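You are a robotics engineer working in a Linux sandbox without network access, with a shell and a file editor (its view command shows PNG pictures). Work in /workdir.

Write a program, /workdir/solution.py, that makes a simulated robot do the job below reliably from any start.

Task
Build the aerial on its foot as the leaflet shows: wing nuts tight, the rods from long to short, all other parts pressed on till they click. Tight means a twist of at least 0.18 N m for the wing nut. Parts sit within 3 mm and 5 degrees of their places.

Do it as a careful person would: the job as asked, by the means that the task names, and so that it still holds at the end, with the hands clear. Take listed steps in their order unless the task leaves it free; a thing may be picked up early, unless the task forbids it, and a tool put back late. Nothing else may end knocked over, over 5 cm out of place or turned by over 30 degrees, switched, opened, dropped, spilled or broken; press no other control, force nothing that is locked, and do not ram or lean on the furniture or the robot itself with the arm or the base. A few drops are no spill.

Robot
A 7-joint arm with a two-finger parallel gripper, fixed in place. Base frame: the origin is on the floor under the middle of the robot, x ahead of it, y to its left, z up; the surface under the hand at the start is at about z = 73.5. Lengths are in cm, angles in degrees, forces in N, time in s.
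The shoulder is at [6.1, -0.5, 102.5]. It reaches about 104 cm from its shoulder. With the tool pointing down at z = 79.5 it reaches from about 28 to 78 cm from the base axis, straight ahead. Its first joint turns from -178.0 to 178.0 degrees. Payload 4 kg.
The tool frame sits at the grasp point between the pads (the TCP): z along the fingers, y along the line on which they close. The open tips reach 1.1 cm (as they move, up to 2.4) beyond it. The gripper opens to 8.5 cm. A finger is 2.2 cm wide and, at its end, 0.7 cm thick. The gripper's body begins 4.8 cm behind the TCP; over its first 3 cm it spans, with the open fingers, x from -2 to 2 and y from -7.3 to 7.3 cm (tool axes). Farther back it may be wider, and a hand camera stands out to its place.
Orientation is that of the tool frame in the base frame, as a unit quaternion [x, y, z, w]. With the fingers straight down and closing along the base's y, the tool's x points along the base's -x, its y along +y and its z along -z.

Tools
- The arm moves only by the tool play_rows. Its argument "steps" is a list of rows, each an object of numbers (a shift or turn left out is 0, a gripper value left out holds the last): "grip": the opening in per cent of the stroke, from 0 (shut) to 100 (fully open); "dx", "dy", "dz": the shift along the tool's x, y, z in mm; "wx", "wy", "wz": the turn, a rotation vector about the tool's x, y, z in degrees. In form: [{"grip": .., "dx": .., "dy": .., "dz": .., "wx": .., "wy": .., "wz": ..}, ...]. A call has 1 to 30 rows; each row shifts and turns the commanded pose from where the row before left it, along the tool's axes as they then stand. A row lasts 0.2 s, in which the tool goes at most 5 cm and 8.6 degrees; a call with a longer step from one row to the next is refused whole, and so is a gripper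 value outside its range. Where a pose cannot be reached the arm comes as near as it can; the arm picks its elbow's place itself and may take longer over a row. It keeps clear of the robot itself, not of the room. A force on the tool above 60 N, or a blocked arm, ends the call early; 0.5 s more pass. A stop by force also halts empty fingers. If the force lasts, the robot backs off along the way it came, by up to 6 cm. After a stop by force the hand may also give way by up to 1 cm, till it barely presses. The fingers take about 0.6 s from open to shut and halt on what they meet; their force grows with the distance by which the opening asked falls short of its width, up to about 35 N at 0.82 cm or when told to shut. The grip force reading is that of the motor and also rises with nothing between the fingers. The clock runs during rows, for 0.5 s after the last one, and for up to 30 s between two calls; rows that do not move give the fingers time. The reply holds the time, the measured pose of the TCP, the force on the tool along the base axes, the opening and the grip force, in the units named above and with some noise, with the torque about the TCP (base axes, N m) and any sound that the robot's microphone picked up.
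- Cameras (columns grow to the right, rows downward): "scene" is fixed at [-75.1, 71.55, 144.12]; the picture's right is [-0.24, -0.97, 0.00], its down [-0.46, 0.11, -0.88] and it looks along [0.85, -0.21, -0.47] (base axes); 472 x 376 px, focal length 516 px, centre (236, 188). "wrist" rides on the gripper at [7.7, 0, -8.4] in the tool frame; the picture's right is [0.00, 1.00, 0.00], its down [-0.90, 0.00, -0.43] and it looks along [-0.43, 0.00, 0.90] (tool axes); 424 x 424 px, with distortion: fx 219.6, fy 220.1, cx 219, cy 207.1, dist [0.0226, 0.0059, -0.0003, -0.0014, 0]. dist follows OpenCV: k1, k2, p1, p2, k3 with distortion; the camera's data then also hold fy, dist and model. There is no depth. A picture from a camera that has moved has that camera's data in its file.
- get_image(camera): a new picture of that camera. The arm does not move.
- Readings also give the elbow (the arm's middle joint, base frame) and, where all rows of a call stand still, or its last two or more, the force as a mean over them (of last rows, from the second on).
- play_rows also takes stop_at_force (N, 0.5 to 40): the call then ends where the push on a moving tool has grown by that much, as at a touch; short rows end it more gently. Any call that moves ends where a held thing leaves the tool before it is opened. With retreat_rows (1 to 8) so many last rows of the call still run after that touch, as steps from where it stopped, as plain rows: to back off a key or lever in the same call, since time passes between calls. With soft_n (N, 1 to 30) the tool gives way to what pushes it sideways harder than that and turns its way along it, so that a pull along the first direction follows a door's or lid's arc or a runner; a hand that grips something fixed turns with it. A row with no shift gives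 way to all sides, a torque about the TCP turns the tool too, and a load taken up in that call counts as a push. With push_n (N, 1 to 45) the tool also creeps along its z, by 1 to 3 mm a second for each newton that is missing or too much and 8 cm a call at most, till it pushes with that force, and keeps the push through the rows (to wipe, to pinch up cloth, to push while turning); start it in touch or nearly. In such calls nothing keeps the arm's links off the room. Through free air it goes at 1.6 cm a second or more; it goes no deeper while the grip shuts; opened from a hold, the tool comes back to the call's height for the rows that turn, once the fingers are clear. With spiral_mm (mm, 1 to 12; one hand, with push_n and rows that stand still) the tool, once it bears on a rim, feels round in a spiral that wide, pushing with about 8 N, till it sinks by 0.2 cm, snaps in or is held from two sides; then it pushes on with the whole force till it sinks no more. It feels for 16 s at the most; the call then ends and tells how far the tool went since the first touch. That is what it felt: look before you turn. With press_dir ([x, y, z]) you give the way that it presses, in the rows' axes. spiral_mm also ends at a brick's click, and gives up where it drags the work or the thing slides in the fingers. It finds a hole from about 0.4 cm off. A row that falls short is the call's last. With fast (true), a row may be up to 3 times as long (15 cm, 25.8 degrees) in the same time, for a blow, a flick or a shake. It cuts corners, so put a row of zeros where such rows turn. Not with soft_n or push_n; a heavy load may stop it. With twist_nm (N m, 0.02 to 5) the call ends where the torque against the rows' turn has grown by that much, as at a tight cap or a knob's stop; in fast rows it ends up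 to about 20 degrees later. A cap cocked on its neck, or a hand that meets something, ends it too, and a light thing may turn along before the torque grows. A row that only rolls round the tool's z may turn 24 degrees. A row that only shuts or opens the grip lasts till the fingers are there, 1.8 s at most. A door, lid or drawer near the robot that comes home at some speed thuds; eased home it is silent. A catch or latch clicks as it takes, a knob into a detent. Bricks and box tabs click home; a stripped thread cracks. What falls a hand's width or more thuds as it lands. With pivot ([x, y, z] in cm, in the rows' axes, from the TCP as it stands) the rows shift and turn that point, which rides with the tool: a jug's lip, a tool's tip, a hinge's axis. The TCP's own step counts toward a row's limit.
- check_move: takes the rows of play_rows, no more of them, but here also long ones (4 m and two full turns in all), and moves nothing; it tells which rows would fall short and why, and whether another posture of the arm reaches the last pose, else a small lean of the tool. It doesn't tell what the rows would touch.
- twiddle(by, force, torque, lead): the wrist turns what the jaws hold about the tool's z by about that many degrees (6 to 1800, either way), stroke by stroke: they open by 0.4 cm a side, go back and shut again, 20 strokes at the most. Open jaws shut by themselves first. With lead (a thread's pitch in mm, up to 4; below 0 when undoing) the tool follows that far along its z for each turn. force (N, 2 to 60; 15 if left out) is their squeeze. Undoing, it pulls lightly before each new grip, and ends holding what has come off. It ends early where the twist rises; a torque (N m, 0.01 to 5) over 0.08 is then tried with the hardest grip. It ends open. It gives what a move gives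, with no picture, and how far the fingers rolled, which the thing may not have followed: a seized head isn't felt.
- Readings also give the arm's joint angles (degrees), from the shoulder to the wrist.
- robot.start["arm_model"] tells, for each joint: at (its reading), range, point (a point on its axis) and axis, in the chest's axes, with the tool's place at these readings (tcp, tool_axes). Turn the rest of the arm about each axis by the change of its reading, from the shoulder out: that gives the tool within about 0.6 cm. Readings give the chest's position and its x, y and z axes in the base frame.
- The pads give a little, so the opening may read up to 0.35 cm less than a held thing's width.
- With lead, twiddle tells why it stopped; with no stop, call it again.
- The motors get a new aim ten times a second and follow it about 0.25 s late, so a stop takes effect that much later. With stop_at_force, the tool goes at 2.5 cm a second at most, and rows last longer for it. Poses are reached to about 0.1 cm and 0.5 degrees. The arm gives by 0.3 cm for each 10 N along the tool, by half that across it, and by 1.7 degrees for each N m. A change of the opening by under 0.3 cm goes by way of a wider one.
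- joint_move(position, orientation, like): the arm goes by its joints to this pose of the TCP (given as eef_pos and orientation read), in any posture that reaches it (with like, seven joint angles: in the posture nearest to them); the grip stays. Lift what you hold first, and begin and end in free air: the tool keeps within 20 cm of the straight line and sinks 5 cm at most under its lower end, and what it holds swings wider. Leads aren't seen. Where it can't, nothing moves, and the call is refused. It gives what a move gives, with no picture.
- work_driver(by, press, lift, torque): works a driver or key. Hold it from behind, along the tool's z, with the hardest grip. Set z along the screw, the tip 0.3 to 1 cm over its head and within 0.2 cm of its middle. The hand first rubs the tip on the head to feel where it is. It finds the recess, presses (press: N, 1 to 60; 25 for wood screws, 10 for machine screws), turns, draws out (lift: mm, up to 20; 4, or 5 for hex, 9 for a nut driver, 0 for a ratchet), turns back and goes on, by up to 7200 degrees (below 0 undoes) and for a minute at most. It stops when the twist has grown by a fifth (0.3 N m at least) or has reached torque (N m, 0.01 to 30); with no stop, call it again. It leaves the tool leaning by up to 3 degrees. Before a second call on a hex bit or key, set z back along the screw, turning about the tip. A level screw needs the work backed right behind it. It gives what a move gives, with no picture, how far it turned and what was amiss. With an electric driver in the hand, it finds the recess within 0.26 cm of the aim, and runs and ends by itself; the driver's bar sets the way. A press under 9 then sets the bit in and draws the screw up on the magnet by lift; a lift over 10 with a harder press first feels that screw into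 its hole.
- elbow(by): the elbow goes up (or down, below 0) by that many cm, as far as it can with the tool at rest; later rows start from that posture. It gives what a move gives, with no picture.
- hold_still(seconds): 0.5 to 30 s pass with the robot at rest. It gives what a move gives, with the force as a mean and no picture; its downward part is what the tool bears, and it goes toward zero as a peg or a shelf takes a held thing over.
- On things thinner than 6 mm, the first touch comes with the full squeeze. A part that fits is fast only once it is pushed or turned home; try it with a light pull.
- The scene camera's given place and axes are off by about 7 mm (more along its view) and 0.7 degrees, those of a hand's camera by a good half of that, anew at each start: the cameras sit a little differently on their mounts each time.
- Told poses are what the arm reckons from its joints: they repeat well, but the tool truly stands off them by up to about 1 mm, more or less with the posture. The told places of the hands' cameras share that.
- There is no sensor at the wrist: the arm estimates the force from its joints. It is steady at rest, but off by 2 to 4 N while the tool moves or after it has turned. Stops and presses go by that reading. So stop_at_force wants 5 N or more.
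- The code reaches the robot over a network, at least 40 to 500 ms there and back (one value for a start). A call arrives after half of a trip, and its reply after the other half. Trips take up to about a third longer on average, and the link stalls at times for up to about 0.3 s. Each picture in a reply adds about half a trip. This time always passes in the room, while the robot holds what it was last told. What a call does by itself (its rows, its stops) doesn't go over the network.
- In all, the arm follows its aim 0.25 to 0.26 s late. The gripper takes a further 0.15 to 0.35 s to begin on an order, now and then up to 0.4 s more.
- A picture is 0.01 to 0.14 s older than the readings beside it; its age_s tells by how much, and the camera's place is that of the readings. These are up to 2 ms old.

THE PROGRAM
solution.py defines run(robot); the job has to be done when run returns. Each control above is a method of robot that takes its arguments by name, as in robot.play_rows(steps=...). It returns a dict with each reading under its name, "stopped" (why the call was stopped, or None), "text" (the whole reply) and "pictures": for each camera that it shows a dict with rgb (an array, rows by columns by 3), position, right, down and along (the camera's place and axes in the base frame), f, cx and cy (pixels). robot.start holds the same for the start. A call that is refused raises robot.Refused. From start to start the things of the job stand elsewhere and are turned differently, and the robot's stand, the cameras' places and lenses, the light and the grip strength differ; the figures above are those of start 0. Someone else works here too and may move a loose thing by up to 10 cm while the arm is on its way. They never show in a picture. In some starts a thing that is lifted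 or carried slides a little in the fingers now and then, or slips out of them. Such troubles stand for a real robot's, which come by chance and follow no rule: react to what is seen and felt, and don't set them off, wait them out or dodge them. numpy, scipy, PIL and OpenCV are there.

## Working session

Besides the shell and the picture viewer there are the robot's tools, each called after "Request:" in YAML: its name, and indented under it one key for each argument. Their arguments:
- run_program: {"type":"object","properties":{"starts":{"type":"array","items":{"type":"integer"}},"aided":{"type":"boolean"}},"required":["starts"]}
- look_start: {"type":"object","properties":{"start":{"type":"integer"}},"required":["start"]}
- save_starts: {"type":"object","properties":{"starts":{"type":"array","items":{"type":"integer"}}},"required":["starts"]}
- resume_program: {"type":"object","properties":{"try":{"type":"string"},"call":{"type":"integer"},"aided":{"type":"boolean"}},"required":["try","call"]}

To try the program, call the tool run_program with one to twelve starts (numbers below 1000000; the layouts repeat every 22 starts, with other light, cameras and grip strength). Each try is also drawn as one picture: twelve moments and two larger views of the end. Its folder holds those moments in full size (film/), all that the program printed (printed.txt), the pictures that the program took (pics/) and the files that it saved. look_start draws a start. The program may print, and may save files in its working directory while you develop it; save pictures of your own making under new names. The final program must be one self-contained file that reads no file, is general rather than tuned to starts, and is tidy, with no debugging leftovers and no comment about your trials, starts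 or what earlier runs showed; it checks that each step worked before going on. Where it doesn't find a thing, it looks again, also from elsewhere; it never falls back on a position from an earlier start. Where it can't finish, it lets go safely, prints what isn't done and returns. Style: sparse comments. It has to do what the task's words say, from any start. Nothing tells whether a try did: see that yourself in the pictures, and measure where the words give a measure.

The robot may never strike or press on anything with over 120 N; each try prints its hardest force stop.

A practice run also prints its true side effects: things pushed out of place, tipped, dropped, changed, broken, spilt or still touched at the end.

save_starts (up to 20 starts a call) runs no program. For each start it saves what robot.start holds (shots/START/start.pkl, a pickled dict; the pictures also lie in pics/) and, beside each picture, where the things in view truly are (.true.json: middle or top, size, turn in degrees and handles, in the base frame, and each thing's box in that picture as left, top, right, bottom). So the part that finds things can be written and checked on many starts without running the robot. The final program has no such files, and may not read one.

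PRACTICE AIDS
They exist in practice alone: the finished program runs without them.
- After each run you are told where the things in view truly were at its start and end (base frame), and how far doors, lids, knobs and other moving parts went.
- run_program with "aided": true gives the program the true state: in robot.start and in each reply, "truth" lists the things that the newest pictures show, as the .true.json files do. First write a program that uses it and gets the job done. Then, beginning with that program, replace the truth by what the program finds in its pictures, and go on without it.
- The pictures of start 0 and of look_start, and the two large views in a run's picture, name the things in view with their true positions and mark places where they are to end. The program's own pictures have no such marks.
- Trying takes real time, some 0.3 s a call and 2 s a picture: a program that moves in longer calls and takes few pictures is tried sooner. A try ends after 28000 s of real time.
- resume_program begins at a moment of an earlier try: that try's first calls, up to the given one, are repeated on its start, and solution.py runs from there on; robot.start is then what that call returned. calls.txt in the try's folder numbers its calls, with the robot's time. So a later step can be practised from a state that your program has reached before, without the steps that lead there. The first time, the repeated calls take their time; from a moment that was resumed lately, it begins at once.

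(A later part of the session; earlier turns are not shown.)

```bash
cd /workdir && cat src/a_geo.py
```

```text
"""Builds the television aerial on its foot, by the wrist camera and by touch.

Lengths are in cm, angles in degrees. A pose is a 4x4 matrix; a box is the 4x4
matrix that maps the cube [-1, 1]^3 onto it.
"""
import copy
import functools
import itertools

import cv2
import numpy as np
from numpy.linalg import inv, norm
from scipy.spatial.transform import Rotation

X, Y, Z = np.eye(3)
CUBE = np.array(list(itertools.product((-1., 1.), repeat=3)))


def first(items):
    return items[0]


# ---------------------------------------------------------------- geometry

def pose(place=(0, 0, 0), rotation=(0, 0, 0)):
    T = np.eye(4)
    T[:3, :3] = cv2.Rodrigues(np.radians(np.asarray(rotation, float)))[0]
    T[:3, 3] = place
    return T


def turn(rotation):
    return pose(rotation=rotation)


def turn_about(point, rotation):
    return pose(point, rotation) @ pose(-point)


def frame(place, y, z):
    x, z = unit(np.cross(y, z)), unit(np.array(z))
    return np.r_[np.c_[x, np.cross(z, x), z, place], [[0, 0, 0, 1]]]


def raised(T, height):
    return pose(height * Z) @ T


def moved_to(T, place):
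    T = T.copy()
    T[:3, 3] = place
    return T


def apply(T, points):
    return np.asarray(points) @ T[:3, :3].T + T[:3, 3]


def unit(v):
    return v / np.maximum(norm(v, axis=-1, keepdims=True), 1e-9)


def rotation_of(T):
    return Rotation.from_matrix(T[:3, :3]).as_rotvec(degrees=True)


def angle(a, b):
    return np.degrees(np.arctan2(norm(np.cross(a, b)), np.dot(a, b)))


def swing(a, b):
    """The shortest turn from direction a to direction b, as a rotation vector."""
    return unit(np.cross(a, b)) * angle(a, b)


def upended(up):
    """A turn that makes this direction point up."""
    return turn(swing(up, Z) if up[2] > -1 else 180 * Y)


def bearing(v):
    return np.degrees(np.arctan2(v[1], v[0]))


def wrap(a, period=360):
    return (a + period / 2) % period - period / 2


def apart(A, B):
    return norm(A[:3, 3] - B[:3, 3]), norm(rotation_of(inv(A) @ B))


def between(A, B, share):
    T = A @ turn(rotation_of(inv(A) @ B) * share)
    return moved_to(T, A[:3, 3] + (B[:3, 3] - A[:3, 3]) * share)


def stepped(poses, step, degrees=8):
    way = [poses[0]]
    for A, B in zip(poses, poses[1:]):
        count = int(max(np.divide(apart(A, B), (step, degrees)))) + 1
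        way += [between(A, B, (i + 1) / count) for i in range(count)]
    return way


def lattice(reach, count, dimensions):
    return np.stack(np.meshgrid(*[np.linspace(-reach, reach, count)] * dimensions), -1).reshape(-1, dimensions)


def box(low, high):
    low, high = np.array(low, float), np.array(high, float)
    return pose((low + high) / 2) @ np.diag([*abs(high - low) / 2, 1])


def bar(a, b, half_x, half_y):
    a, b = np.array(a, float), np.array(b, float)
    return pose((a + b) / 2, swing(Z, b - a)) @ np.diag([half_x, half_y, norm(b - a) / 2, 1])


def joined(groups):
    return np.concatenate([np.zeros((0, 4, 4)), *groups])


def cube(point, half):
    return box(point - half, point + half)[None]


def bulky(boxes):
    return boxes[norm(boxes[:, :3, :3], axis=1).min(1) > .3]


def corners(boxes):
    return np.vstack([apply(b, CUBE) for b in boxes])


def crossings(eye, points, boxes):
    """Where each line of sight enters each box: 0 at the eye, 1 at the point, inf if never."""
    B = inv(boxes)
    start = (B[:, :3, :3] @ eye + B[:, :3, 3])[:, :, None]
    step = B[:, :3, :3] @ (points - eye).T + 1e-12
    a, b = (-1 - start) / step, (1 - start) / step
    near, far = np.minimum(a, b).max(1), np.maximum(a, b).min(1)
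    return np.where((near < far) & (far > 0), near, np.inf)


def gap(these, those, most=3.):
    """The clearance between two sets of boxes, by separating axes."""
    spread = [abs(b[:, :3, :3]).sum(2) for b in (these, those)]
    offset = these[:, None, :3, 3] - those[None, :, :3, 3]
    i, j = np.nonzero((abs(offset) - spread[0][:, None] - spread[1][None]).max(2) < most)
    if not len(i):
        return most
    a, b = these[i, :3, :3].swapaxes(1, 2), those[j, :3, :3].swapaxes(1, 2)
    sides = np.concatenate([a, b], 1)
    mixed = np.cross(unit(a)[:, :, None], unit(b)[:, None]).reshape(-1, 9, 3) + 1e-7
    axes = unit(np.concatenate([sides, mixed], 1))
    room = abs(axes @ offset[i, j, :, None])[..., 0] - abs(axes @ sides.swapaxes(1, 2)).sum(2)
    return min(room.max(1).min(), most)


# ---------------------------------------------------------------- shapes

def samples(points, along, face1, face2, radius=0., sharp=False):
    """Rows of edge points. Sharp edges show against their own part too."""
    columns = np.broadcast_arrays(points, along, face1, face2)
    return np.hstack([*columns, np.tile([radius, sharp], (len(points), 1))])


def spaced(a, b, step):
    count = max(1, round(norm(b - a) / step))
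    return a + (b - a) * ((np.arange(count) + .5) / count)[:, None]


def circle(count, axis=Z):
    t = np.arange(count) * 2 * np.pi / count
    return apply(turn(swing(Z, axis)), np.c_[np.cos(t), np.sin(t), 0 * t])


def block(low, high, step=.4, sharp=False):
    B, edges = box(low, high), []
    for d, a, b in ((X, Y, Z), (Y, Z, X), (Z, X, Y)):
        for m, n in itertools.product((a, -a), (b, -b)):
            edges.append(samples(spaced(*apply(B, [m + n - d, m + n + d]), step), d, m, n, 0, sharp))
    return edges, [B]


def tube(path, radius, step=.6, sharp=False, ends=8):
    path, edges, solids = np.array(path, float), [], []
    for a, b in zip(path, path[1:]):
        edges += [samples(spaced(a, b, step), unit(b - a), 0, 0, r, sharp) for r in (radius, -radius)]
        solids.append(bar(a, b, .68 * radius, .68 * radius))
    for end, inner in (path[:2], path[:-3:-1]) if ends else ():
        axis = unit(end - inner)
        out = circle(ends, axis)
        edges.append(samples(end + radius * out, np.cross(axis, out), axis, out, 0, sharp))
    return edges, solids


def disc(radius, height, count, sharp=False):
    edges, _ = tube([0 * Z, height * Z], radius, sharp=sharp, ends=count)
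    slab = box((-.96 * radius, -.26 * radius, 0), (.96 * radius, .26 * radius, height))
    return edges, [turn(a * Z) @ slab for a in range(0, 180, 30)]


def ring(centre, radius, face=Z, count=10):
    out = circle(count, face)
    return [samples(centre + radius * out, np.cross(face, out), face, face, 0, True)], []


def marks(path, face, step):
    path = np.array(path, float)
    return [samples(spaced(a, b, step), unit(b - a), face, face, 0, True) for a, b in zip(path, path[1:])], []


def patch(x0, y0, x1, y1, z, face=Z, step=.4):
    return marks([(x0, y0, z), (x1, y0, z), (x1, y1, z), (x0, y1, z), (x0, y0, z)], face, step)


def bores(places, radius, height):
    return [ring((x, y, z), radius, face) for x, y in places for z, face in ((height, Z), (0, -Z))]


def solid(*boxes):
    return [], list(boxes)


class Shape:
    def __init__(self, *pieces):
        self.edges = np.vstack([e for edges, _ in pieces for e in edges])
        self.solids = np.array([b for _, solids in pieces for b in solids])
        self.corners = corners(self.solids)
        self.middle = self.solids[0, :3, 3]


SIDES = (-1, 1)
ROD_AXIS, DISC_HEIGHT, BOARD_THICKNESS = 1.55, 1.65, 1.1
STUDS = [(0, -2.5), (0, 2.5)]
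WING = (.72, .21), (1.42, .69), (1.48, 1.76), (.99, 1.76), (.61, .91)
BOOM_HOLES = [(u, 0) for u in (-20, -14.2, -8.8, -4.6, -1.1, 1.1, 4.6, 9, 13.4, 17.8)]


def clip_legs(half):
    return [block((-half, s * .8, 0), (half, s * 1.1, .85), .3) for s in SIDES]


def rod_shape(length, ends=8):
    return Shape(block((-.86, -1.41, .88), (.86, 1.41, 2.17), .3), *clip_legs(.86),
                 tube([(0, s * (length / 2 - .04), ROD_AXIS) for s in SIDES], .31, ends=ends))


def loop_path(side):
    t = np.linspace(0, np.pi, 9)
    bend = np.c_[1.4 * np.cos(t), side * (9.2 + 1.4 * np.sin(t)), 1.22 + 0 * t]
    return [(1.4, side * 2.4, 1.22), *bend, (-1.4, side * 2.4, 1.22)]


BOARD = Shape(block((-43, -19, -BOARD_THICKNESS), (43, 19, 0), 2, True))
FOOT = Shape(disc(6.78, 1., 64), patch(-1.7, -3.4, 1.7, 3.4, 6.6),
             solid(*disc(5.5, DISC_HEIGHT, 0)[1], box((-1, -1, 1), (1, 1, 6)), box((-1.7, -3.4, 5.9), (1.7, 3.4, 6.6))),
             *[tube([(x, y, 6.6), (x, y, 10.8)], .29, .3, True) for x, y in STUDS])
SADDLE = Shape(block((-1.8, -3.5, 0), (1.8, 3.5, .8), sharp=True), *bores(STUDS, .34, .8),
               solid(box((-1.35, -.25, .8), (1.35, .25, 1.5))))
BOOM = Shape(block((-22.07, -.75, 0), (19.93, .75, 1.5), 1.5, True), *bores(BOOM_HOLES, .3, 1.5),
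             patch(19.3, -.75, 19.93, .75, 1.5), patch(-22.07, -.75, -21.44, .75, 1.5))
PLATE = Shape(block((-1.1, -3.5, 0), (1.1, 3.5, .9), sharp=True), *bores(STUDS, .33, .9))
NUT_BODY = solid(box((-.42, -.42, 0), (.42, .42, .95)), box((-.2, -.73, 0), (.2, .73, .1)),
                 *[box((s * 1.04, -.15, .7), (s * 1.45, .15, 1.78)) for s in SIDES])
NUT = Shape(NUT_BODY, *[ring(.95 * Z, r, count=16) for r in (.31, .65)],
            *[patch(s * 1.04, -.15, s * 1.45, .15, 1.78, step=.2) for s in SIDES])
FALLEN_NUT = Shape(NUT_BODY, *[ring(0 * Z, r, -Z, 16) for r in (.31, .75)],
                   *[marks([(s * x, f * .15, z) for x, z in path], face, .2)
                     for s in SIDES for f in SIDES for path, face in ((WING, f * Y), (WING[:2], -Z))])
DIPOLE = Shape(block((-1.8, -2.3, .85), (1.8, 2.3, 2.5), sharp=True), *clip_legs(1.8),
               patch(-1, -1.5, 1, 1.5, 2.5), *[tube(loop_path(s), .3, ends=0) for s in SIDES])
ROD_GAUGE = Shape(solid(box((-.86, -1.41, 0), (.86, 1.41, 2.17))),
                  tube([(0, s * 12.5, ROD_AXIS) for s in SIDES], .31, .25, ends=0))
BALUN = Shape(block((-.95, -1.45, 0), (.95, 1.45, 2), .3),
              *[patch(s * .27, -.7, s * .55, .7, 2, step=.3) for s in SIDES])
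COVER = Shape(block((-1.8, -2.3, 0), (1.8, 2.3, 1.4)), patch(-1.05, -1.55, 1.05, 1.55, 0, -Z))
```

```bash
cd /workdir && cat src/b_see.py src/c_arm.py
```

```text
# ---------------------------------------------------------------- pictures

class Camera:
    """What is learned about the wrist camera: its true seat and the board's colour."""

    def __init__(self):
        self.seat = np.zeros(6)
        self.white = np.array([165., 145., 110.], np.float32)


def tones(rgb, light):
    """Brightness, blueness and greenness; on the board the last two are 0 in any shade."""
    r, g, b = np.moveaxis(rgb, -1, 0)
    return np.stack([(r + g + b) / 3, b - r, 1.2 * g - .6 * (r + b)], -1) / (light[..., None] + .1)


def blur(image, sigma):
    return cv2.GaussianBlur(image, (0, 0), sigma)


def sample(image, pixels, mode=cv2.INTER_LINEAR):
    pixels = pixels.astype(np.float32)
    return cv2.remap(image, pixels[..., 0], pixels[..., 1], mode, borderMode=cv2.BORDER_REPLICATE)


def told_place(picture):
    return frame(picture['position'], picture['down'], picture['along'])


class Shot:
    def __init__(self, picture, camera, tool, hand, carried=()):
        self.camera, self.tool, self.hand = camera, tool, hand
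        self.in_front = tool @ joined([hand, *carried])
        self.focal = np.array([picture['f'], picture.get('fy', picture['f'])])
        self.centre = np.array([picture['cx'], picture['cy']])
        self.size = np.array(picture['rgb'].shape[1::-1])
        K = np.r_[np.c_[np.diag(self.focal), self.centre], [Z]]
        lens = np.array(picture.get('dist', np.zeros(5)), float)
        maps = cv2.initUndistortRectifyMap(K, lens, None, K, tuple(self.size), cv2.CV_32FC1)
        self.rgb = sample(picture['rgb'].astype(np.float32), np.dstack(maps), cv2.INTER_CUBIC).clip(0)
        self.told, self._grain = told_place(picture), None

    def in_tool_frame(self):
        other = copy.copy(self)
        other.told, other.in_front = inv(self.tool) @ self.told, self.hand
        return other

    @property
    def place(self):
        return self.told @ pose(self.camera.seat[:3], self.camera.seat[3:])

    def project(self, points, place=None):
        q = apply(inv(self.place if place is None else place), points)
        return q[..., :2] / np.maximum(q[..., 2:], .1) * self.focal + self.centre

    def sees(self, points, blockers=()):
        pixels = self.project(points)
        seen = ((pixels > 8) & (pixels < self.size - 9)).all(1)
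        boxes = joined([self.in_front, *blockers])
        seen[seen] = (crossings(self.place[:3, 3], points[seen], boxes) > .995).all(0)
        return seen

    def at_height(self, point, z):
        eye = self.place[:3, 3]
        return eye + (point - eye) * (z - eye[2]) / (point[2] - eye[2])

    def from_above(self, z, half, step):
        """Points of the level plane at z round the camera's aim, and the tones seen there."""
        centre = self.at_height(apply(self.place, Z - .2 * Y), z)
        u, v = np.meshgrid(*[np.arange(-half, half, step)] * 2)
        points = centre + np.stack([u, v, 0 * u], -1)
        rgb = sample(self.rgb, self.project(points)) / self.camera.white
        tone = tones(rgb, rgb.mean(2))
        tone[..., 0] = np.log(rgb.mean(2) + .1)
        return points, tone

    @property
    def grain(self):
        """Edge direction at each pixel, as a doubled angle of length 0 to 1."""
        if self._grain is None:
            rgb = blur(self.rgb, .9) / self.camera.white
            tone = tones(rgb, rgb.mean(2))
            tone[..., 0] = .25 * np.log(rgb.mean(2) + .1)
            gy, gx = np.gradient(tone, axis=(0, 1))
            self._grain = ((gx + 1j * gy) ** 2).sum(2) / ((gx * gx + gy * gy).sum(2) + .035 ** 2)
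        return self._grain

    def streaks(self, backdrop, known):
        """The grain in front of one box, smeared, without that of some known boxes."""
        free = np.zeros(self.size[::-1], np.uint8)
        for b in (backdrop, *known, *self.in_front):
            cv2.fillConvexPoly(free, cv2.convexHull(self.project(apply(b, CUBE)).astype(np.int32)), int(b is backdrop))
        grain = self.grain * cv2.erode(free, np.ones((5, 5)))
        return blur(grain.real, 2) + 1j * blur(grain.imag, 2)

    def follows(self, streaks, lines):
        """How well the streaks run along lines, each given as a row of points."""
        pixels = self.project(lines)
        at = np.clip(np.rint(pixels).astype(int), 0, self.size - 1)
        along = unit(pixels[..., -1, :] - pixels[..., 0, :]) @ (1, -1j)
        inside = (abs(at - pixels) < 1).all(-1)
        return -((streaks[at[..., 1], at[..., 0]] * inside).mean(-1) * along ** 2).real


def on_face(edges):
    """Which edge points belong to tubes or to marks on a face, rather than to corners."""
    return (edges[:, 6:9] == edges[:, 9:12]).all(1)


class Outline:
    """The edge points of a shape that a shot shows, with their pixels and normals."""

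    def __init__(self, shape, T, shot, blockers=()):
        e = shape.edges
        eye = apply(inv(T), shot.place[:3, 3])
        ray = eye - e[:, :3]
        end_on, *facing = [(e[:, k:k + 3] * unit(ray)).sum(1) for k in (3, 6, 9)]
        inner = (e[:, 13] > 0) & (np.minimum(*facing) > np.where(on_face(e), .3, .12))
        keep = ((facing[0] * facing[1] < 0) | inner | (e[:, 12] != 0)) & (abs(end_on) < .97)
        e, ray = e[keep], ray[keep]
        points = e[:, :3] + e[:, 12:13] * unit(np.cross(e[:, 3:6], ray))
        own = crossings(eye, points + .03 * (e[:, 6:9] + e[:, 9:12]), shape.solids).min(0)
        keep = np.where(e[:, 13] > 0, own > 1, np.isinf(own))
        whole = max(keep.sum(), 1)
        keep[keep] = shot.sees(apply(T, points[keep]), blockers)
        self.shot, self.share = shot, keep.sum() / whole
        self.points, e = points[keep], e[keep]
        self.shiny = (e[:, 12] != 0) & (e[:, 13] == 0)
        self.detail, self.crosswise = on_face(e), abs(e[:, 4]) < .5
        self.pixels = shot.project(apply(T, self.points))
        self.along = unit(shot.project(apply(T, self.points + .01 * e[:, 3:6])) - self.pixels)
        self.normals = self.along[:, ::-1] * (-1, 1)

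    def matches(self, shifts):
        """How well the whole outline matches the grain after each of these shifts in pixels."""
        at = np.clip(np.rint(self.pixels + shifts[:, None]).astype(int), 0, self.shot.size - 1)
        match = (self.shot.grain[at[..., 1], at[..., 0]] @ (self.normals @ (1, -1j)) ** 2).real
        return match / (len(self.points) + 8)

    def slide(self, reach):
        """The best match within reach, and its shift."""
        if len(self.points) < 8:
            return -1., np.zeros(2)
        shifts = lattice(reach, 2 * int(reach / 1.5) + 3, 2)
        match = self.matches(shifts)
        return match.max(), shifts[match.argmax()]

    def measure(self, reach):
        """Finds the picture's edge near each point: how far off it is and how clear."""
        if not len(self.points):
            self.offset = self.weight = self.support = np.zeros(0)
            return self
        t = np.arange(-reach - 1.5, reach + 1.6, .5)
        line = self.pixels[:, None] + t[:, None] * self.normals[:, None]
        rgb = np.array([sample(self.shot.rgb, line + s * self.along[:, None], cv2.INTER_CUBIC)
                        for s in (-1, 0, 1)]).clip(0) / self.shot.camera.white
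        light = rgb.mean((0, 2, 3))
        tone = tones(rgb, np.where(self.shiny[:, None], rgb.mean(3), light[:, None])) * (.6, 1, 1)
        across = (tone[:, :, 4:] - tone[:, :, :-4]).mean(0)
        step, t = norm(across, axis=2), t[3:-3]
        peak = (step[:, 1:-1] >= step[:, 2:]) & (step[:, 1:-1] >= step[:, :-2])
        k = (step[:, 1:-1] * peak * np.exp(-(t / reach) ** 2)).argmax(1)
        i = np.arange(len(k))
        a, b, c = step[i, k], step[i, k + 1], step[i, k + 2]
        along = np.mean([tone[2, i, k + j] - tone[0, i, k + j] for j in (1, 3, 5)], 0)
        skew = (along * across[i, k + 1]).sum(1) / (b * b + 1e-9)
        faint = np.where(self.shiny, .025, .055) + .022 / (light + .1)
        self.offset = t[k] + .25 * np.clip((a - c) / np.minimum(a - 2 * b + c, -1e-6), -1, 1)
        self.weight = peak[i, k] * b ** 3 / (b ** 3 + faint ** 3) / (1 + (skew / .45) ** 4)
        self.support = self.weight * np.exp(-.5 * (self.offset / .9) ** 2)
        return self

    def slopes(self, project):
        """How the points move across their edges with each of project's six arguments."""
        base = project(np.zeros(6))
        return np.stack([((project(1e-3 * d) - base) * self.normals).sum(1) * 1e3 for d in np.eye(6)], 1)


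def nudged(T, x, pivot):
    """T shifted by x[:3] and turned by x[3:] about the pivot, along the pivot's axes."""
    return pivot @ pose(x[:3], x[3:]) @ inv(pivot) @ T


def robust_step(slopes, offset, weight, x, slack, scale):
    step = np.zeros(len(x))
    for _ in range(5):
        w = weight / (1 + ((offset - slopes @ step) / scale) ** 2)
        step = np.linalg.solve((slopes.T * w) @ slopes + np.diag(slack ** -2.),
                               slopes.T @ (w * offset) - x / slack ** 2)
    return step


FLAT = np.array([2, 2, .01, .03, .03, 20])
LEVEL = np.array([2, 2, .3, .03, .03, 20])
FREE = np.array([2, 2, .5, 8, 8, 20])


class Fit:
    """Fits a shape to its edges in some shots. slack says how far the guess may be off."""

    def __init__(self, shape, guess, shots, slack=FLAT, blockers=(), reaches=(4, 3, 2, 2), axes=None):
        pivot = moved_to(np.eye(4) if axes is None else axes, apply(guess, shape.middle))
        x, T = np.zeros(6), guess
        for reach in reaches:
            lines = [Outline(shape, T, s, blockers).measure(reach) for s in shots]
            slopes = [o.slopes(lambda d: o.shot.project(apply(nudged(guess, x + d, pivot), o.points)))
                      for o in lines]
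            x = x + robust_step(np.vstack(slopes), np.hstack([o.offset for o in lines]),
                                np.hstack([o.weight for o in lines]), x, slack, reach / 4)
            T = nudged(guess, x, pivot)
        self.lines = [Outline(shape, T, s, blockers).measure(2) for s in shots]
        self.pose, self.slack, self.share = T, slack, sum(o.share for o in self.lines)
        support = np.hstack([o.support for o in self.lines])
        detail, crosswise = np.hstack([(o.detail, o.crosswise) for o in self.lines])
        groups = [g for g in (support[detail], support[~detail]) if len(g) > 7] or [support]
        *both, self.crosswise, self.overall = [g.sum() / (len(g) + 3) for g in (*groups, support[crosswise], support)]
        self.score = np.prod(both) ** (1 / len(both))
        # For choosing between ways to lie: marks that show count in favour, missing ones against.
        self.rank = both[-1] + .5 * (support[detail] - .25).sum() / (detail.sum() + 8)


def slid(shape, T, shot, reach, blockers=()):
    """The match and pose of a shape after its best level shift of up to reach."""
    outline = Outline(shape, T, shot, blockers)
    middle = apply(T, outline.points.mean(0) if len(outline.points) else shape.middle)
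    depth = max(apply(inv(shot.place), middle)[2], 5)
    match, shift = outline.slide(reach * shot.focal[0] / depth)
    there = shot.at_height(middle + shot.place[:3, :2] @ (shift / shot.focal * depth), middle[2])
    return match, pose(there - middle) @ T


def lifted(shape, T, shot, height):
    """T, moved up by this height along the shot's line of sight."""
    middle = apply(T, shape.middle)
    return pose(shot.at_height(middle, middle[2] + height) - middle) @ T


def ranged(shape, T, shots, blockers):
    """T, moved along the first shot's line of sight to where the others see the shape too."""
    poses = [lifted(shape, T, shots[0], height) for height in np.linspace(-2.4, 2.4, 17)] if shots[1:] else [T]
    return max(poses, key=lambda P: sum(max(Outline(shape, P, s, blockers).slide(1)[0], .15) for s in shots)
               - .03 * apart(P, T)[0])


def shifted(shape, T, shots, blockers):
    """The match and pose of a shape after the small shift in space that suits all shots best."""
    for shifts in (lattice(1.5, 11, 3), lattice(.45, 7, 3)):
        middle = apply(T, [shape.middle])
        match = sum(Outline(shape, T, s, blockers).matches(s.project(middle + shifts) - s.project(middle)).clip(.1)
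                    for s in shots)
        T = pose(shifts[match.argmax()]) @ T
    return match.max(), T


def calibrate(camera, T, lines):
    """Adjusts the camera's seat till all outlines of one level thing agree on its pose."""
    x, pivot = np.r_[camera.seat, np.zeros(6)], pose(T[:3, 3])
    for scale in (8, 3, 1, .5):
        slopes, offsets = [], []
        for o in lines:
            points = apply(nudged(T, x[6:], pivot), o.points)
            by_seat = o.slopes(lambda d: o.shot.project(points, o.shot.place @ pose(d[:3], d[3:])))
            by_pose = o.slopes(lambda d: o.shot.project(apply(nudged(T, x[6:] + d, pivot), o.points)))
            slopes.append(np.c_[by_seat, by_pose])
            offsets.append(o.offset + ((o.pixels - o.shot.project(points)) * o.normals).sum(1))
        x = x + robust_step(np.vstack(slopes), np.hstack(offsets), np.hstack([o.weight for o in lines]),
                            x, np.r_[[.4] * 6, FLAT], scale)
        camera.seat = x[:6]
    return nudged(T, x[6:], pivot)


def calibrated_foot(camera, T, shots):
    for _ in range(2):
        fits = [Fit(FOOT, slid(FOOT, T, s, 1.5)[1], [s], LEVEL) for s in shots]
        log('cal', *[f.score for f in fits]) #DEV
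        lines = [f.lines[0] for f in fits if f.score > .45]
        if len(lines) < len(shots) - 1:
            raise Trouble('the foot is not seen clearly from all sides')
        T = calibrate(camera, T, lines)
    return T


# Blobs that hint at a part: weights of the three tones, radius, least strength.
BLUE = (0, 1, 0), 2.3, .15
ORANGE = (0, -1, 0), 1.6, .1
GREEN = (0, 0, 1), 1.1, .06
RED = (0, -.5, -1), .5, .1
BLACK = (-1, .5, 0), 1., .1
HOLE = (-1, 0, 0), .24, .07
PALE = (0, 1, 0), 1.5, .025
STEEL = (0, 1, 0), .55, .02
GREY = (0, 1, 0), 1.2, .008
DISC = (-1, 1, 0), 5.5, .1


def blobs(shot, cue, z):
    """Where a shot shows such blobs, as points at height z."""
    weights, radius, least = cue
    step = min(radius / 2, .4)
    points, tone = shot.from_above(z, 1.2 * (shot.place[2, 3] - z), step)
    smooth = blur(tone @ np.float32(weights), radius / step)
    (yy, yx), (_, xx) = [np.gradient(g * (radius / step) ** 2) for g in np.gradient(smooth)]
    strength = np.sqrt(np.maximum(xx * yy - yx ** 2, 0)) * (xx < 0)
    return points[(strength > least) & (strength == cv2.dilate(strength, np.ones((7, 7))))]


# ---------------------------------------------------------------- arm

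WRIST, REACH, FULL_OPEN, AWAY_FROM_MAST = 31, 72.5, 8.5, 112


class Trouble(Exception):
    """A step did not work out."""


class Refusal(Trouble):
    """The robot declined a move."""


def tip(width):
    """How far the fingertips reach beyond the TCP at this opening."""
    return np.sqrt(5.7 ** 2 - (width / 2 - .6) ** 2) - 3.3


@functools.lru_cache
def hand_boxes(width):
    """Pads, links, body, wrist and cameras, in the tool frame."""
    w, t = width / 2, tip(width)
    boxes = [box((-1.1, s * w, t - 3.8), (1.1, s * (w + .72), t)) for s in SIDES]
    for s in SIDES:
        knuckle = (0, s * (5.6 + .16 * w), -6.4 - .56 * w)
        boxes += [box((-.8, s * (w + .7), t - 5), (.8, s * (w + 1.45), t - 1)),
                  bar((0, s * (w + 1.6), t - 4.7), knuckle, 1.4, .75),
                  bar((0, s * (w + .7), t - 4), (0, s * 1.3, -7.7), 1.95, .55)]
    return np.array(boxes + [box((-2, -6.3 - .24 * w, -9.5), (2, 6.3 + .24 * w, -5.8)),
                             box((-2, -3, -7), (2, 3, -4.8)),
                             box((-3.8, -4.2, -14), (3.8, 4.2, -7.5)),
                             box((-4.6, -4.6, -36), (4.6, 4.6, -14)),
                             box((4, -4.7, -17.5), (8, 4.7, -13.5)),
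                             pose((7.7, 0, -8.5), -25.5 * Y) @ box((-4.5, -2.2, -3), (2.2, 2.2, .4))])


def pointing_down(place, yaw, pitch=0):
    """A tool pose whose camera looks towards yaw."""
    return pose(place, yaw * Z) @ turn((180 - pitch) * Y)


class Arm:
    def __init__(self, robot):
        self.robot, self.reading = robot, robot.start
        self.snaps = self.pops = 0
        self.camera, self.barred = Camera(), []
        model = robot.start['arm_model']
        chest = frame(robot.start['chest position'], *robot.start['chest axes'][1:])
        self.zero = np.array(model['at'])
        self.limits = np.transpose(model['range']) - np.outer(SIDES, (14, 8, 14, 4, 14, 6, 15))
        self.limits[:, 0] = -AWAY_FROM_MAST, AWAY_FROM_MAST
        self.hinges = apply(chest, model['point'])
        self.axes = unit(model['axis'] @ chest[:3, :3].T)
        self.tool_at_zero = chest @ frame(model['tcp'], *model['tool_axes'][1:])
        self.shoulder = np.r_[self.hinges[0, :2], self.hinges[1, 2]]
        self.aim = self.pose
        self.eye = inv(self.pose) @ told_place(robot.start['pictures']['wrist'])

    @property
    def pose(self):
        return pose(self.reading['eef_pos'], Rotation.from_quat(self.reading['orientation']).as_rotvec(degrees=True))

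    @property
    def width(self):
        return self.reading['width']

    @property
    def squeeze(self):
        return self.reading['gripper_force']

    @property
    def joints(self):
        return np.array(self.reading['joint angles'])

    @property
    def wound(self):
        """How far a tool that points down is turned anticlockwise from having its camera on the far side."""
        return wrap(bearing(self.pose[:3, 0]) - bearing(self.wrist(self.pose)))

    def forward(self, joints):
        """The tool's pose at these joint angles, and the Jacobian there."""
        T, hinges, axes = np.eye(4), [], []
        for hinge, axis, by in zip(self.hinges, self.axes, joints - self.zero):
            hinges.append(apply(T, hinge))
            axes.append(T[:3, :3] @ axis)
            T = T @ turn_about(hinge, by * axis)
        T = T @ self.tool_at_zero
        return T, np.c_[np.cross(axes, T[:3, 3] - hinges), 30 * np.array(axes)].T

    def solve(self, T, joints):
        """Joint angles for T that keep the third one as given."""
        for _ in range(25):
            now, jacobian = self.forward(joints)
            error = np.r_[T[:3, 3] - now[:3, 3], 30 * np.radians(rotation_of(T @ inv(now)))]
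            if norm(error) < .05:
                return wrap(joints)
            jacobian[:, 2] = 0
            step = np.degrees(jacobian.T @ np.linalg.solve(jacobian @ jacobian.T + np.eye(6), error))
            joints = joints + step * min(1, 25 / abs(step).max())
        return None

    def wrist(self, T):
        return T[:3, 3] - WRIST * T[:3, 2] - self.shoulder

    def reaches(self, T):
        wrist = self.wrist(T)
        return norm(wrist) < REACH and norm(wrist[:2]) > 26

    def pulled_in(self, T):
        """T, moved towards the robot as far as its reach demands."""
        wrist = self.wrist(T)
        excess = norm(wrist[:2]) - np.sqrt((REACH - .7) ** 2 - wrist[2] ** 2)
        return pose(-max(excess, 0) * unit(wrist * (1, 1, 0))) @ T

    def posture(self, T):
        """Joint angles for T with the elbow up and the joints clear of their stops, or None."""
        heading, options = bearing(self.wrist(T)), []
        for third in (0, -15, 15, -30, 30, -45, 45):
            joints = self.solve(T, np.array([heading, 40, third, 80, 0, 60, bearing(T[:3, 0]) - heading]))
            spare = -1 if joints is None else np.minimum(joints - self.limits[0], self.limits[1] - joints).min()
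            if spare > 0 and self.allows(joints):
                options.append((abs(third) - 3 * min(spare, 8), joints))
            if spare > 8 and options:
                break
        return min(options, key=first, default=(0, None))[1]

    def allows(self, joints):
        at_mast = joints[1] < 46 and joints[0] > 84 + .3 * joints[1]
        return not at_mast and all(abs(joints - q).max() > 12 for q in self.barred)

    def listen(self, reply):
        heard = str(reply.get('heard', ''))
        self.snaps += heard.count('snap')
        self.pops += heard.count('pop')
        return reply

    def call(self, name, **arguments):
        """Runs one of the robot's controls and returns why it stopped, if it did."""
        try:
            self.reading = self.listen(getattr(self.robot, name)(**arguments))
        except self.robot.Refused as why:
            raise Refusal(f'a move was refused ({why})') from None
        return self.reading['stopped']

    def play(self, way, **options):
        """Plays the rows that lead through these poses and returns why it stopped, if it did."""
        steps = [inv(A) @ B for A, B in zip(way, way[1:])]
        rows = [dict(zip(('dx', 'dy', 'dz', 'wx', 'wy', 'wz'), np.r_[10 * D[:3, 3], rotation_of(D)].tolist()))
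                for D in steps]
        for i in range(0, len(rows), 30):
            stopped = self.call('play_rows', steps=rows[i:i + 30], **options)
            if stopped:
                break
        self.aim = self.pose if stopped or apart(self.pose, way[-1])[0] > 1 else way[-1]
        return stopped

    def go(self, *poses, step=3.5):
        stopped = self.play(stepped([self.aim, *poses], step))
        if stopped or apart(self.pose, poses[-1])[0] > 1:
            raise Trouble(stopped or 'a move fell short')

    def roll(self, degrees, place, step=22.6, **options):
        """Rolls the tool about its fingers on its way to a place."""
        T, shares = self.aim, np.linspace(0, 1, int(abs(degrees) / step) + 2)
        return self.play([pose(s * (place - T[:3, 3])) @ T @ turn(s * degrees * Z) for s in shares], **options)

    def jump(self, T, joints):
        """Goes to T by the joints, in stages where the tool would stray far, and by rows where that is refused."""
        halfway = (self.joints + joints) / 2
        middle = self.forward(halfway)[0]
        if apart(middle, between(self.pose, T, .5))[0] > 14 or middle[2, 3] < min(self.pose[2, 3], T[2, 3]) - 3:
            self.jump(middle, halfway)
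            return self.jump(T, joints)
        try:
            stopped = self.call('joint_move', position=T[:3, 3].tolist(), like=joints.tolist(),
                                orientation=Rotation.from_matrix(T[:3, :3]).as_quat().tolist())
        except Refusal:
            log('refused', self.joints, joints) #DEV
            self.barred = [joints, *self.barred[:5]]
            return self.go(*[self.forward(q)[0] for q in np.linspace(self.joints, joints, 8)[1:-1]], T)
        self.aim = self.pose if stopped else T
        if stopped:
            raise Trouble(stopped)

    def feel(self, shift, step=.1):
        """Shifts the tool till it meets something; returns the way that is left."""
        way, end, before, snaps = unit(shift), pose(shift) @ self.aim, np.inf, self.snaps
        while True:
            stopped = self.play(stepped([self.aim, end], step), stop_at_force=5.5 + 5 * step)
            left = (end - self.pose)[:3, 3] @ way
            if not stopped:
                return left
            if 'as much as was asked' not in stopped:
                raise Trouble(stopped)
            self.aim = pose(-left * way) @ end
            # The force reading is noisy, so only a second stop at the same place counts.
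            if left > before - .04 or left < .02 or self.snaps > snaps:
                return left
            before = left

    def sink(self, height, step=.1):
        return self.feel((height - self.aim[2, 3]) * Z, step)

    def grip(self, width):
        """Orders this opening, waits till the fingers stand and returns the opening reached."""
        before = np.inf
        for _ in range(4):
            self.call('play_rows', steps=[{'grip': float(min(100 * width / FULL_OPEN, 100))}])
            squeezing = width < self.width and self.squeeze > 12
            if abs(self.width - width) < .08 or abs(self.width - before) < .03 or squeezing:
                break
            before = self.width
        return self.width

    def shot(self, carried=()):
        picture = self.listen(self.robot.get_image(camera='wrist'))['pictures']['wrist']
        tool = told_place(picture) @ inv(self.eye)
        return Shot(picture, self.camera, tool, hand_boxes(self.width)[:-3], [p.boxes for p in carried])
```

```bash
cd /workdir && cat src/z_dev.py mk.sh ex/x7.py dev/util.py dev/ed.py; ls runs/028_start18 runs/028_start18/film | head -30
```

```text
import os, pickle, time, traceback
NM={'saddle':'boom saddle','boom':'aerial boom','clamp plate':'clamp plate','wing nut':'wing nut','dipole':'dipole loop','balun':'balun block','cover':'dipole cover','reflector':'reflector rod','long rod':'long director rod','medium rod':'medium director rod','short rod':'short director rod'}
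HT={'saddle':1.5,'boom':1.5,'clamp plate':.9,'wing nut':1.8,'dipole':2.5,'balun':2,'cover':1.5}
class DEV: resume=None; now=[]; truth=[]; t=0; n=0; out=None; job=None
def delta(T): return np.r_[T[:3,3],rotation_of(T)]
def show(a):
    if isinstance(a,Part):
        name=NM[a.kind.name] if a.kind else 'aerial foot'
        c=apply(a.pose,[-1.07*(a.kind is boom),0,HT.get(a.kind.name,2.2)/2 if a.kind else 5.45])
        s='<%s %.2f (%.1f,%.1f) t%.0f'%(a.kind.name[:6] if a.kind else 'foot',a.score,*c[:2],angle(a.pose[:3,2],Z))
        T=[t for t in DEV.truth if t['name']==name]
        if T:
            t=min(T,key=lambda t:round(norm(c-t['centre'])/3)); e=c-t['centre']
            s+=' e%.2f,%.2f,%.2f y%.0f'%(*e,wrap(bearing(a.pose[:3,0])-t['yaw'],180))+(' T%d'%t['tilt'] if t['tilt'] else '')
        return s+'>'
    if isinstance(a,np.ndarray): return '['+' '.join(('%.2f'%v if abs(v)<10 else '%.0f'%v).replace('0.','.') for v in a)+']'
    if isinstance(a,float): return '%.2f'%a
    return str(a)[:110]
def log(*a):
    s='%4.0f #%d '%(DEV.t,DEV.n-1)+' '.join(show(x) for x in a)
    if DEV.out: DEV.out.write(s+'\n'); DEV.out.flush()
    elif os.environ.get('LOG'): print(s)
def state(job):
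    b=job.bench; f=lambda L:[(p.kind.name,p.pose,p.score) for p in L]
    return dict(level=b.level,foot=None if b.foot is None else b.foot.copy(),board=b.board,leaflet=b.leaflet,mounted=f(b.mounted),loose=f(b.loose),carried=f(b.carried),seat=job.arm.camera.seat,white=job.arm.camera.white,hold=job.grasp and (job.grasp.hold,job.grasp.width))
class Spy:
    def __init__(s,r): s.r=r; s.start=DEV.resume[0] if DEV.resume else r.start; pickle.dump(dict(s.start),open('start.pk','wb')); s.Refused=r.Refused; s.calls=open('calls.log','w'); s.w=r.start['width']
    def __getattr__(s,name):
        def f(**k):
            r=getattr(s.r,name)(**k)
            if name=='get_image':
                T=r.get('truth') or []
                DEV.truth=T+[t for t in DEV.truth if t not in T][:40]
                d=dict(r['pictures']['wrist'],truth=T,width=s.w,t=DEV.t,state=state(DEV.job),tool=told_place(r['pictures']['wrist'])@inv(DEV.job.arm.eye)); DEV.n+=1
                with open('shots.pk','ab') as o: pickle.dump(d,o)
            else:
                DEV.t=r['time']; s.w=r['width']; DEV.now=r.get('truth') or []
                o={a:b for a,b in k.items() if a not in('steps','position','orientation','like')}
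                print(r['time'],name,len(k.get('steps',[])),k.get('steps',[{}])[0].get('grip',''),o or '',r['eef_pos'],'F',r['contact_force'],'T',r['torque'],'w',r['width'],r['gripper_force'],'j',[round(v) for v in r['joint angles']],r.get('heard',''),(r['stopped'] or '')[:70],'REACH' if 'out of reach' in r['text'] else '',file=s.calls,flush=True)
                if r.get('heard') and r['heard']!='snap': log('HEARD',r['heard'])
            return r
        return f
_init=Job.__init__
def _spy_init(s,r):
    _init(s,r); DEV.job=s
    if DEV.resume:
        st=DEV.resume[1]; b=s.bench; s.arm.reading=r.r.start; s.arm.aim=s.arm.pose
        s.arm.camera.seat,s.arm.camera.white=st['seat'],st['white']
        for k in ('level','foot','board','leaflet'): setattr(b,k,st[k])
        for k in ('mounted','loose','carried'): setattr(b,k,[Part({k.name:k for k,_ in LEAFLET}[n],T,sc) for n,T,sc in st[k]])
        if len(b.mounted)>5: s.tight=[p for p in b.mounted if p.kind is nut]
        s.grasp=st['hold'] and Grasp(*st['hold']); s.get_bearings=s.survey=lambda:None
Job.__init__=_spy_init
_run=run
def run(robot):
    DEV.out=open('log.txt','w')
    try: _run(Spy(robot))
    except Exception: log('CRASH'); DEV.out.write(traceback.format_exc()); print('CRASH')
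    import resource
    log('END cpu',time.process_time(),'MB',resource.getrusage(0).ru_maxrss//1000)
#!/bin/sh
# ./mk.sh dev [extra.py] | ./mk.sh final
cd /workdir
if [ "$1" = final ]; then cat src/[a-y]_*.py | grep -v '#DEV' > solution.py; else cat src/[a-z]_*.py $2 > solution.py; fi
python3 -m py_compile solution.py && wc -l solution.py
_hover,_next,_persist=Job.hover,Job.next_step,Job.persist
class H: done=set(); rng=None; kinds=None
def where(self,kind):
    F=inv(self.bench.foot); out=[]
    for t in DEV.truth:
        if t['name']==NM[kind.name]:
            c=apply(F,t['centre'])
            if all(norm(c-o[0])>.3 for o in out): out.append((c,t['tilt'],wrap(t['yaw']-bearing(self.bench.foot[:3,0]),180)))
    return ' '.join('(%.1f,%.1f,%.1f t%d y%d)'%(*c,t,y) for c,t,y in out[:3])
def hover(self,T):
    b,arm=self.bench,self.arm
    if H.rng is None: H.rng=np.random.default_rng(int(abs(arm.camera.seat[0])*1e6))
    if b.carried and b.todo[0] not in H.done:
        H.done.add(b.todo[0]); kind=b.todo[0][0]
        if H.kinds is None or kind in H.kinds:
            share=H.rng.choice([0,.5,.8,.9,.95,1]); A=self.plan.above(b.foot@T,self.load)
            V=between(arm.pose,A,share); V[:2,3]+=H.rng.normal(0,.6,2)
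            if share: self.travel(V if arm.posture(V) is not None else moved_to(A,V[:3,3]))
            arm.grip(arm.width+.6); log('DROP',kind.name,share,apply(inv(b.foot),arm.pose[:3,3])); raise Trouble('dropped')
    return _hover(self,T)
def persist(self,step,*a):
    try: return _persist(self,step,*a)
    except Trouble:
        if step.__name__!='next_step' or not self.bench.todo: raise
        e=self.bench.todo[0]; log('FAIL',e[0].name); log('AT',where(self,e[0]))
        if e[0] in (saddle,boom,plate,nut): raise
        for k,p in list(LEAFLET):
            if (k,p)==e or e[0] is dipole and k in (balun,cover): LEAFLET.remove((k,p))
Job.hover,Job.persist=hover,persist
import pickle,os,sys,time
os.environ['OMP_NUM_THREADS']='1';os.environ['OPENBLAS_NUM_THREADS']='1'
import glob
for f in sorted(glob.glob('/workdir/src/[a-z]_*.py')): exec(compile(open(f).read(),f,'exec'))
np.set_printoptions(precision=3,suppress=True,linewidth=170)
def loadshots(run,cam):
    out=[]
    for d in pickle.load(open('/workdir/runs/'+run+'/shots.pkl','rb')):
        if d['rgb'].shape[0]!=424: continue
        T=pose(d['p']); T[:3,:3]=d['R']
        s=Shot(d,cam,T,hand_boxes(d['width'])[:-3]); s.tag=d['tag']; s.truth=d['truth']; s.tool=T; s.width=d['width']; out.append(s)
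    return out
def tile(ims,cols,out='/workdir/v/a.png'):
    ims=list(ims)
    while len(ims)%cols: ims.append(ims[0]*0)
    cv2.imwrite(out,np.vstack([np.hstack(ims[i:i+cols]) for i in range(0,len(ims),cols)]))
def overlay(o,size=100,px=300,c=None,text='',more=()):
    s=o.shot; z=px/size
    if c is None: c=np.median(o.pixels,0) if len(o.pixels) else np.array([212,212])
    c=np.clip(np.round(c).astype(int)-size//2,0,424-size)
    im=cv2.resize((255*(s.rgb[c[1]:c[1]+size,c[0]:c[0]+size,::-1].clip(0,255)/255)**.7).astype(np.uint8),(px,px),interpolation=cv2.INTER_CUBIC)
    for q in (o,*more):
      for p,w in zip((q.pixels-c+.5)*z-.5,q.support): cv2.circle(im,tuple(int(v) for v in p.round()),1,(0,255,0) if w>.45 else (255,0,255),-1)
    cv2.putText(im,text or s.tag,(3,14),0,.45,(0,255,255),1)
    return im
SH={'aerial foot':FOOT,'boom saddle':SADDLE,'aerial boom':BOOM,'clamp plate':PLATE,'wing nut':NUT,'dipole loop':DIPOLE,'balun block':BALUN,'dipole cover':COVER,'reflector rod':rod_shape(25),'long director rod':rod_shape(18),'medium director rod':rod_shape(15.5),'short director rod':rod_shape(13)}
def tpose(t):
    T=pose(t['centre'][:2]+[t['foot_top_z'][0]],t['yaw']*Z)
    return T@pose(1.07*X) if t['name']=='aerial boom' else T
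def brief(T): return np.r_[T[:3,3],bearing(T[:3,0]),angle(T[:3,2],Z)].round(2).tolist()
def autocal(cam,S):
    T=[tpose(t) for s in S for t in s.truth if t['name']=='aerial foot'][0]
    cam.white=np.median(sample(S[0].rgb,S[0].project(apply(T,circle(40)*9))[None])[0],0)
    for rnd in range(2):
        fs=[Fit(FOOT,slid(FOOT,T,s,1.2)[1],[s],LEVEL) for s in S]
        T=calibrate(cam,T,[f.lines[0] for f in fs if f.score>.5])
    return T
NM={'saddle':'boom saddle','boom':'aerial boom','clamp plate':'clamp plate','wing nut':'wing nut','dipole':'dipole loop','balun':'balun block','cover':'dipole cover','reflector':'reflector rod','long rod':'long director rod','medium rod':'medium director rod','short rod':'short director rod'}
def judge(p,truth):
    c=[t for t in truth if t['name']==NM[p.kind.name]]
    if not c: return 99,0,0
    def ctr(t): return apply(p.pose,[-1.07*(p.kind is boom),0,t['size'][2]/2])
    t=min(c,key=lambda t:norm(ctr(t)-t['centre']))
    return round(float(norm(ctr(t)-t['centre'])),2),round(float(angle(p.pose[:3,2],Z))),t['tilt']

KINDS={k.name:k for k,_ in LEAFLET}
def records(run):
    f=open(glob.glob('/workdir/runs/'+run+'/shots.pk')[0],'rb'); out=[]
    while True:
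        try: out.append(pickle.load(f))
        except EOFError: return out
def restore(d):
    s=d['state']; cam=Camera(); cam.seat=s['seat'].copy(); cam.white=s['white']; b=Bench()
    for k in ('level','foot','board','leaflet'): setattr(b,k,s[k])
    for k in ('mounted','loose','carried'): setattr(b,k,[Part(KINDS[n],T,sc) for n,T,sc in s[k]])
    DEV.truth=d['truth']
    return cam,b
class FakeRobot: start=pickle.load(open('/workdir/shots/0/start.pkl','rb'))
ARM=Arm(FakeRobot)
def mkshot(d,cam):
    s=Shot(d,cam,d.get('tool',told_place(d)@inv(ARM.eye)),hand_boxes(d['width'])[:-3],[T@KINDS[n].shape.solids for n,T,_ in d['state']['carried']]); s.tag='%.0f'%d['t']; s.truth=d['truth']; return s
def ed(f,*pairs):
    p='/workdir/src/'+f; s=open(p).read()
    for a,b in zip(pairs[::2],pairs[1::2]):
        if isinstance(a,tuple):
            assert s.count(a[0])==1,(s.count(a[0]),a[0]); i=s.index(a[0]); j=s.index(a[1],i+len(a[0])) if a[1] else len(s); s=s[:i]+b+s[j:]
        else:
            assert s.count(a)==1,(s.count(a),a); s=s.replace(a,b)
    open(p,'w').write(s)
runs/028_start18:
calls.log
calls.txt
film
film.png
log.txt
pics
printed.txt
shots.pk
solution.py
start.pk

runs/028_start18/film:
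00_0s.png
01_48s.png
02_99s.png
03_125s.png
04_179s.png
05_256s.png
06_376s.png
07_520s.png
08_725s.png
09_856s.png
10_1000s.png
11_1138s.png
```

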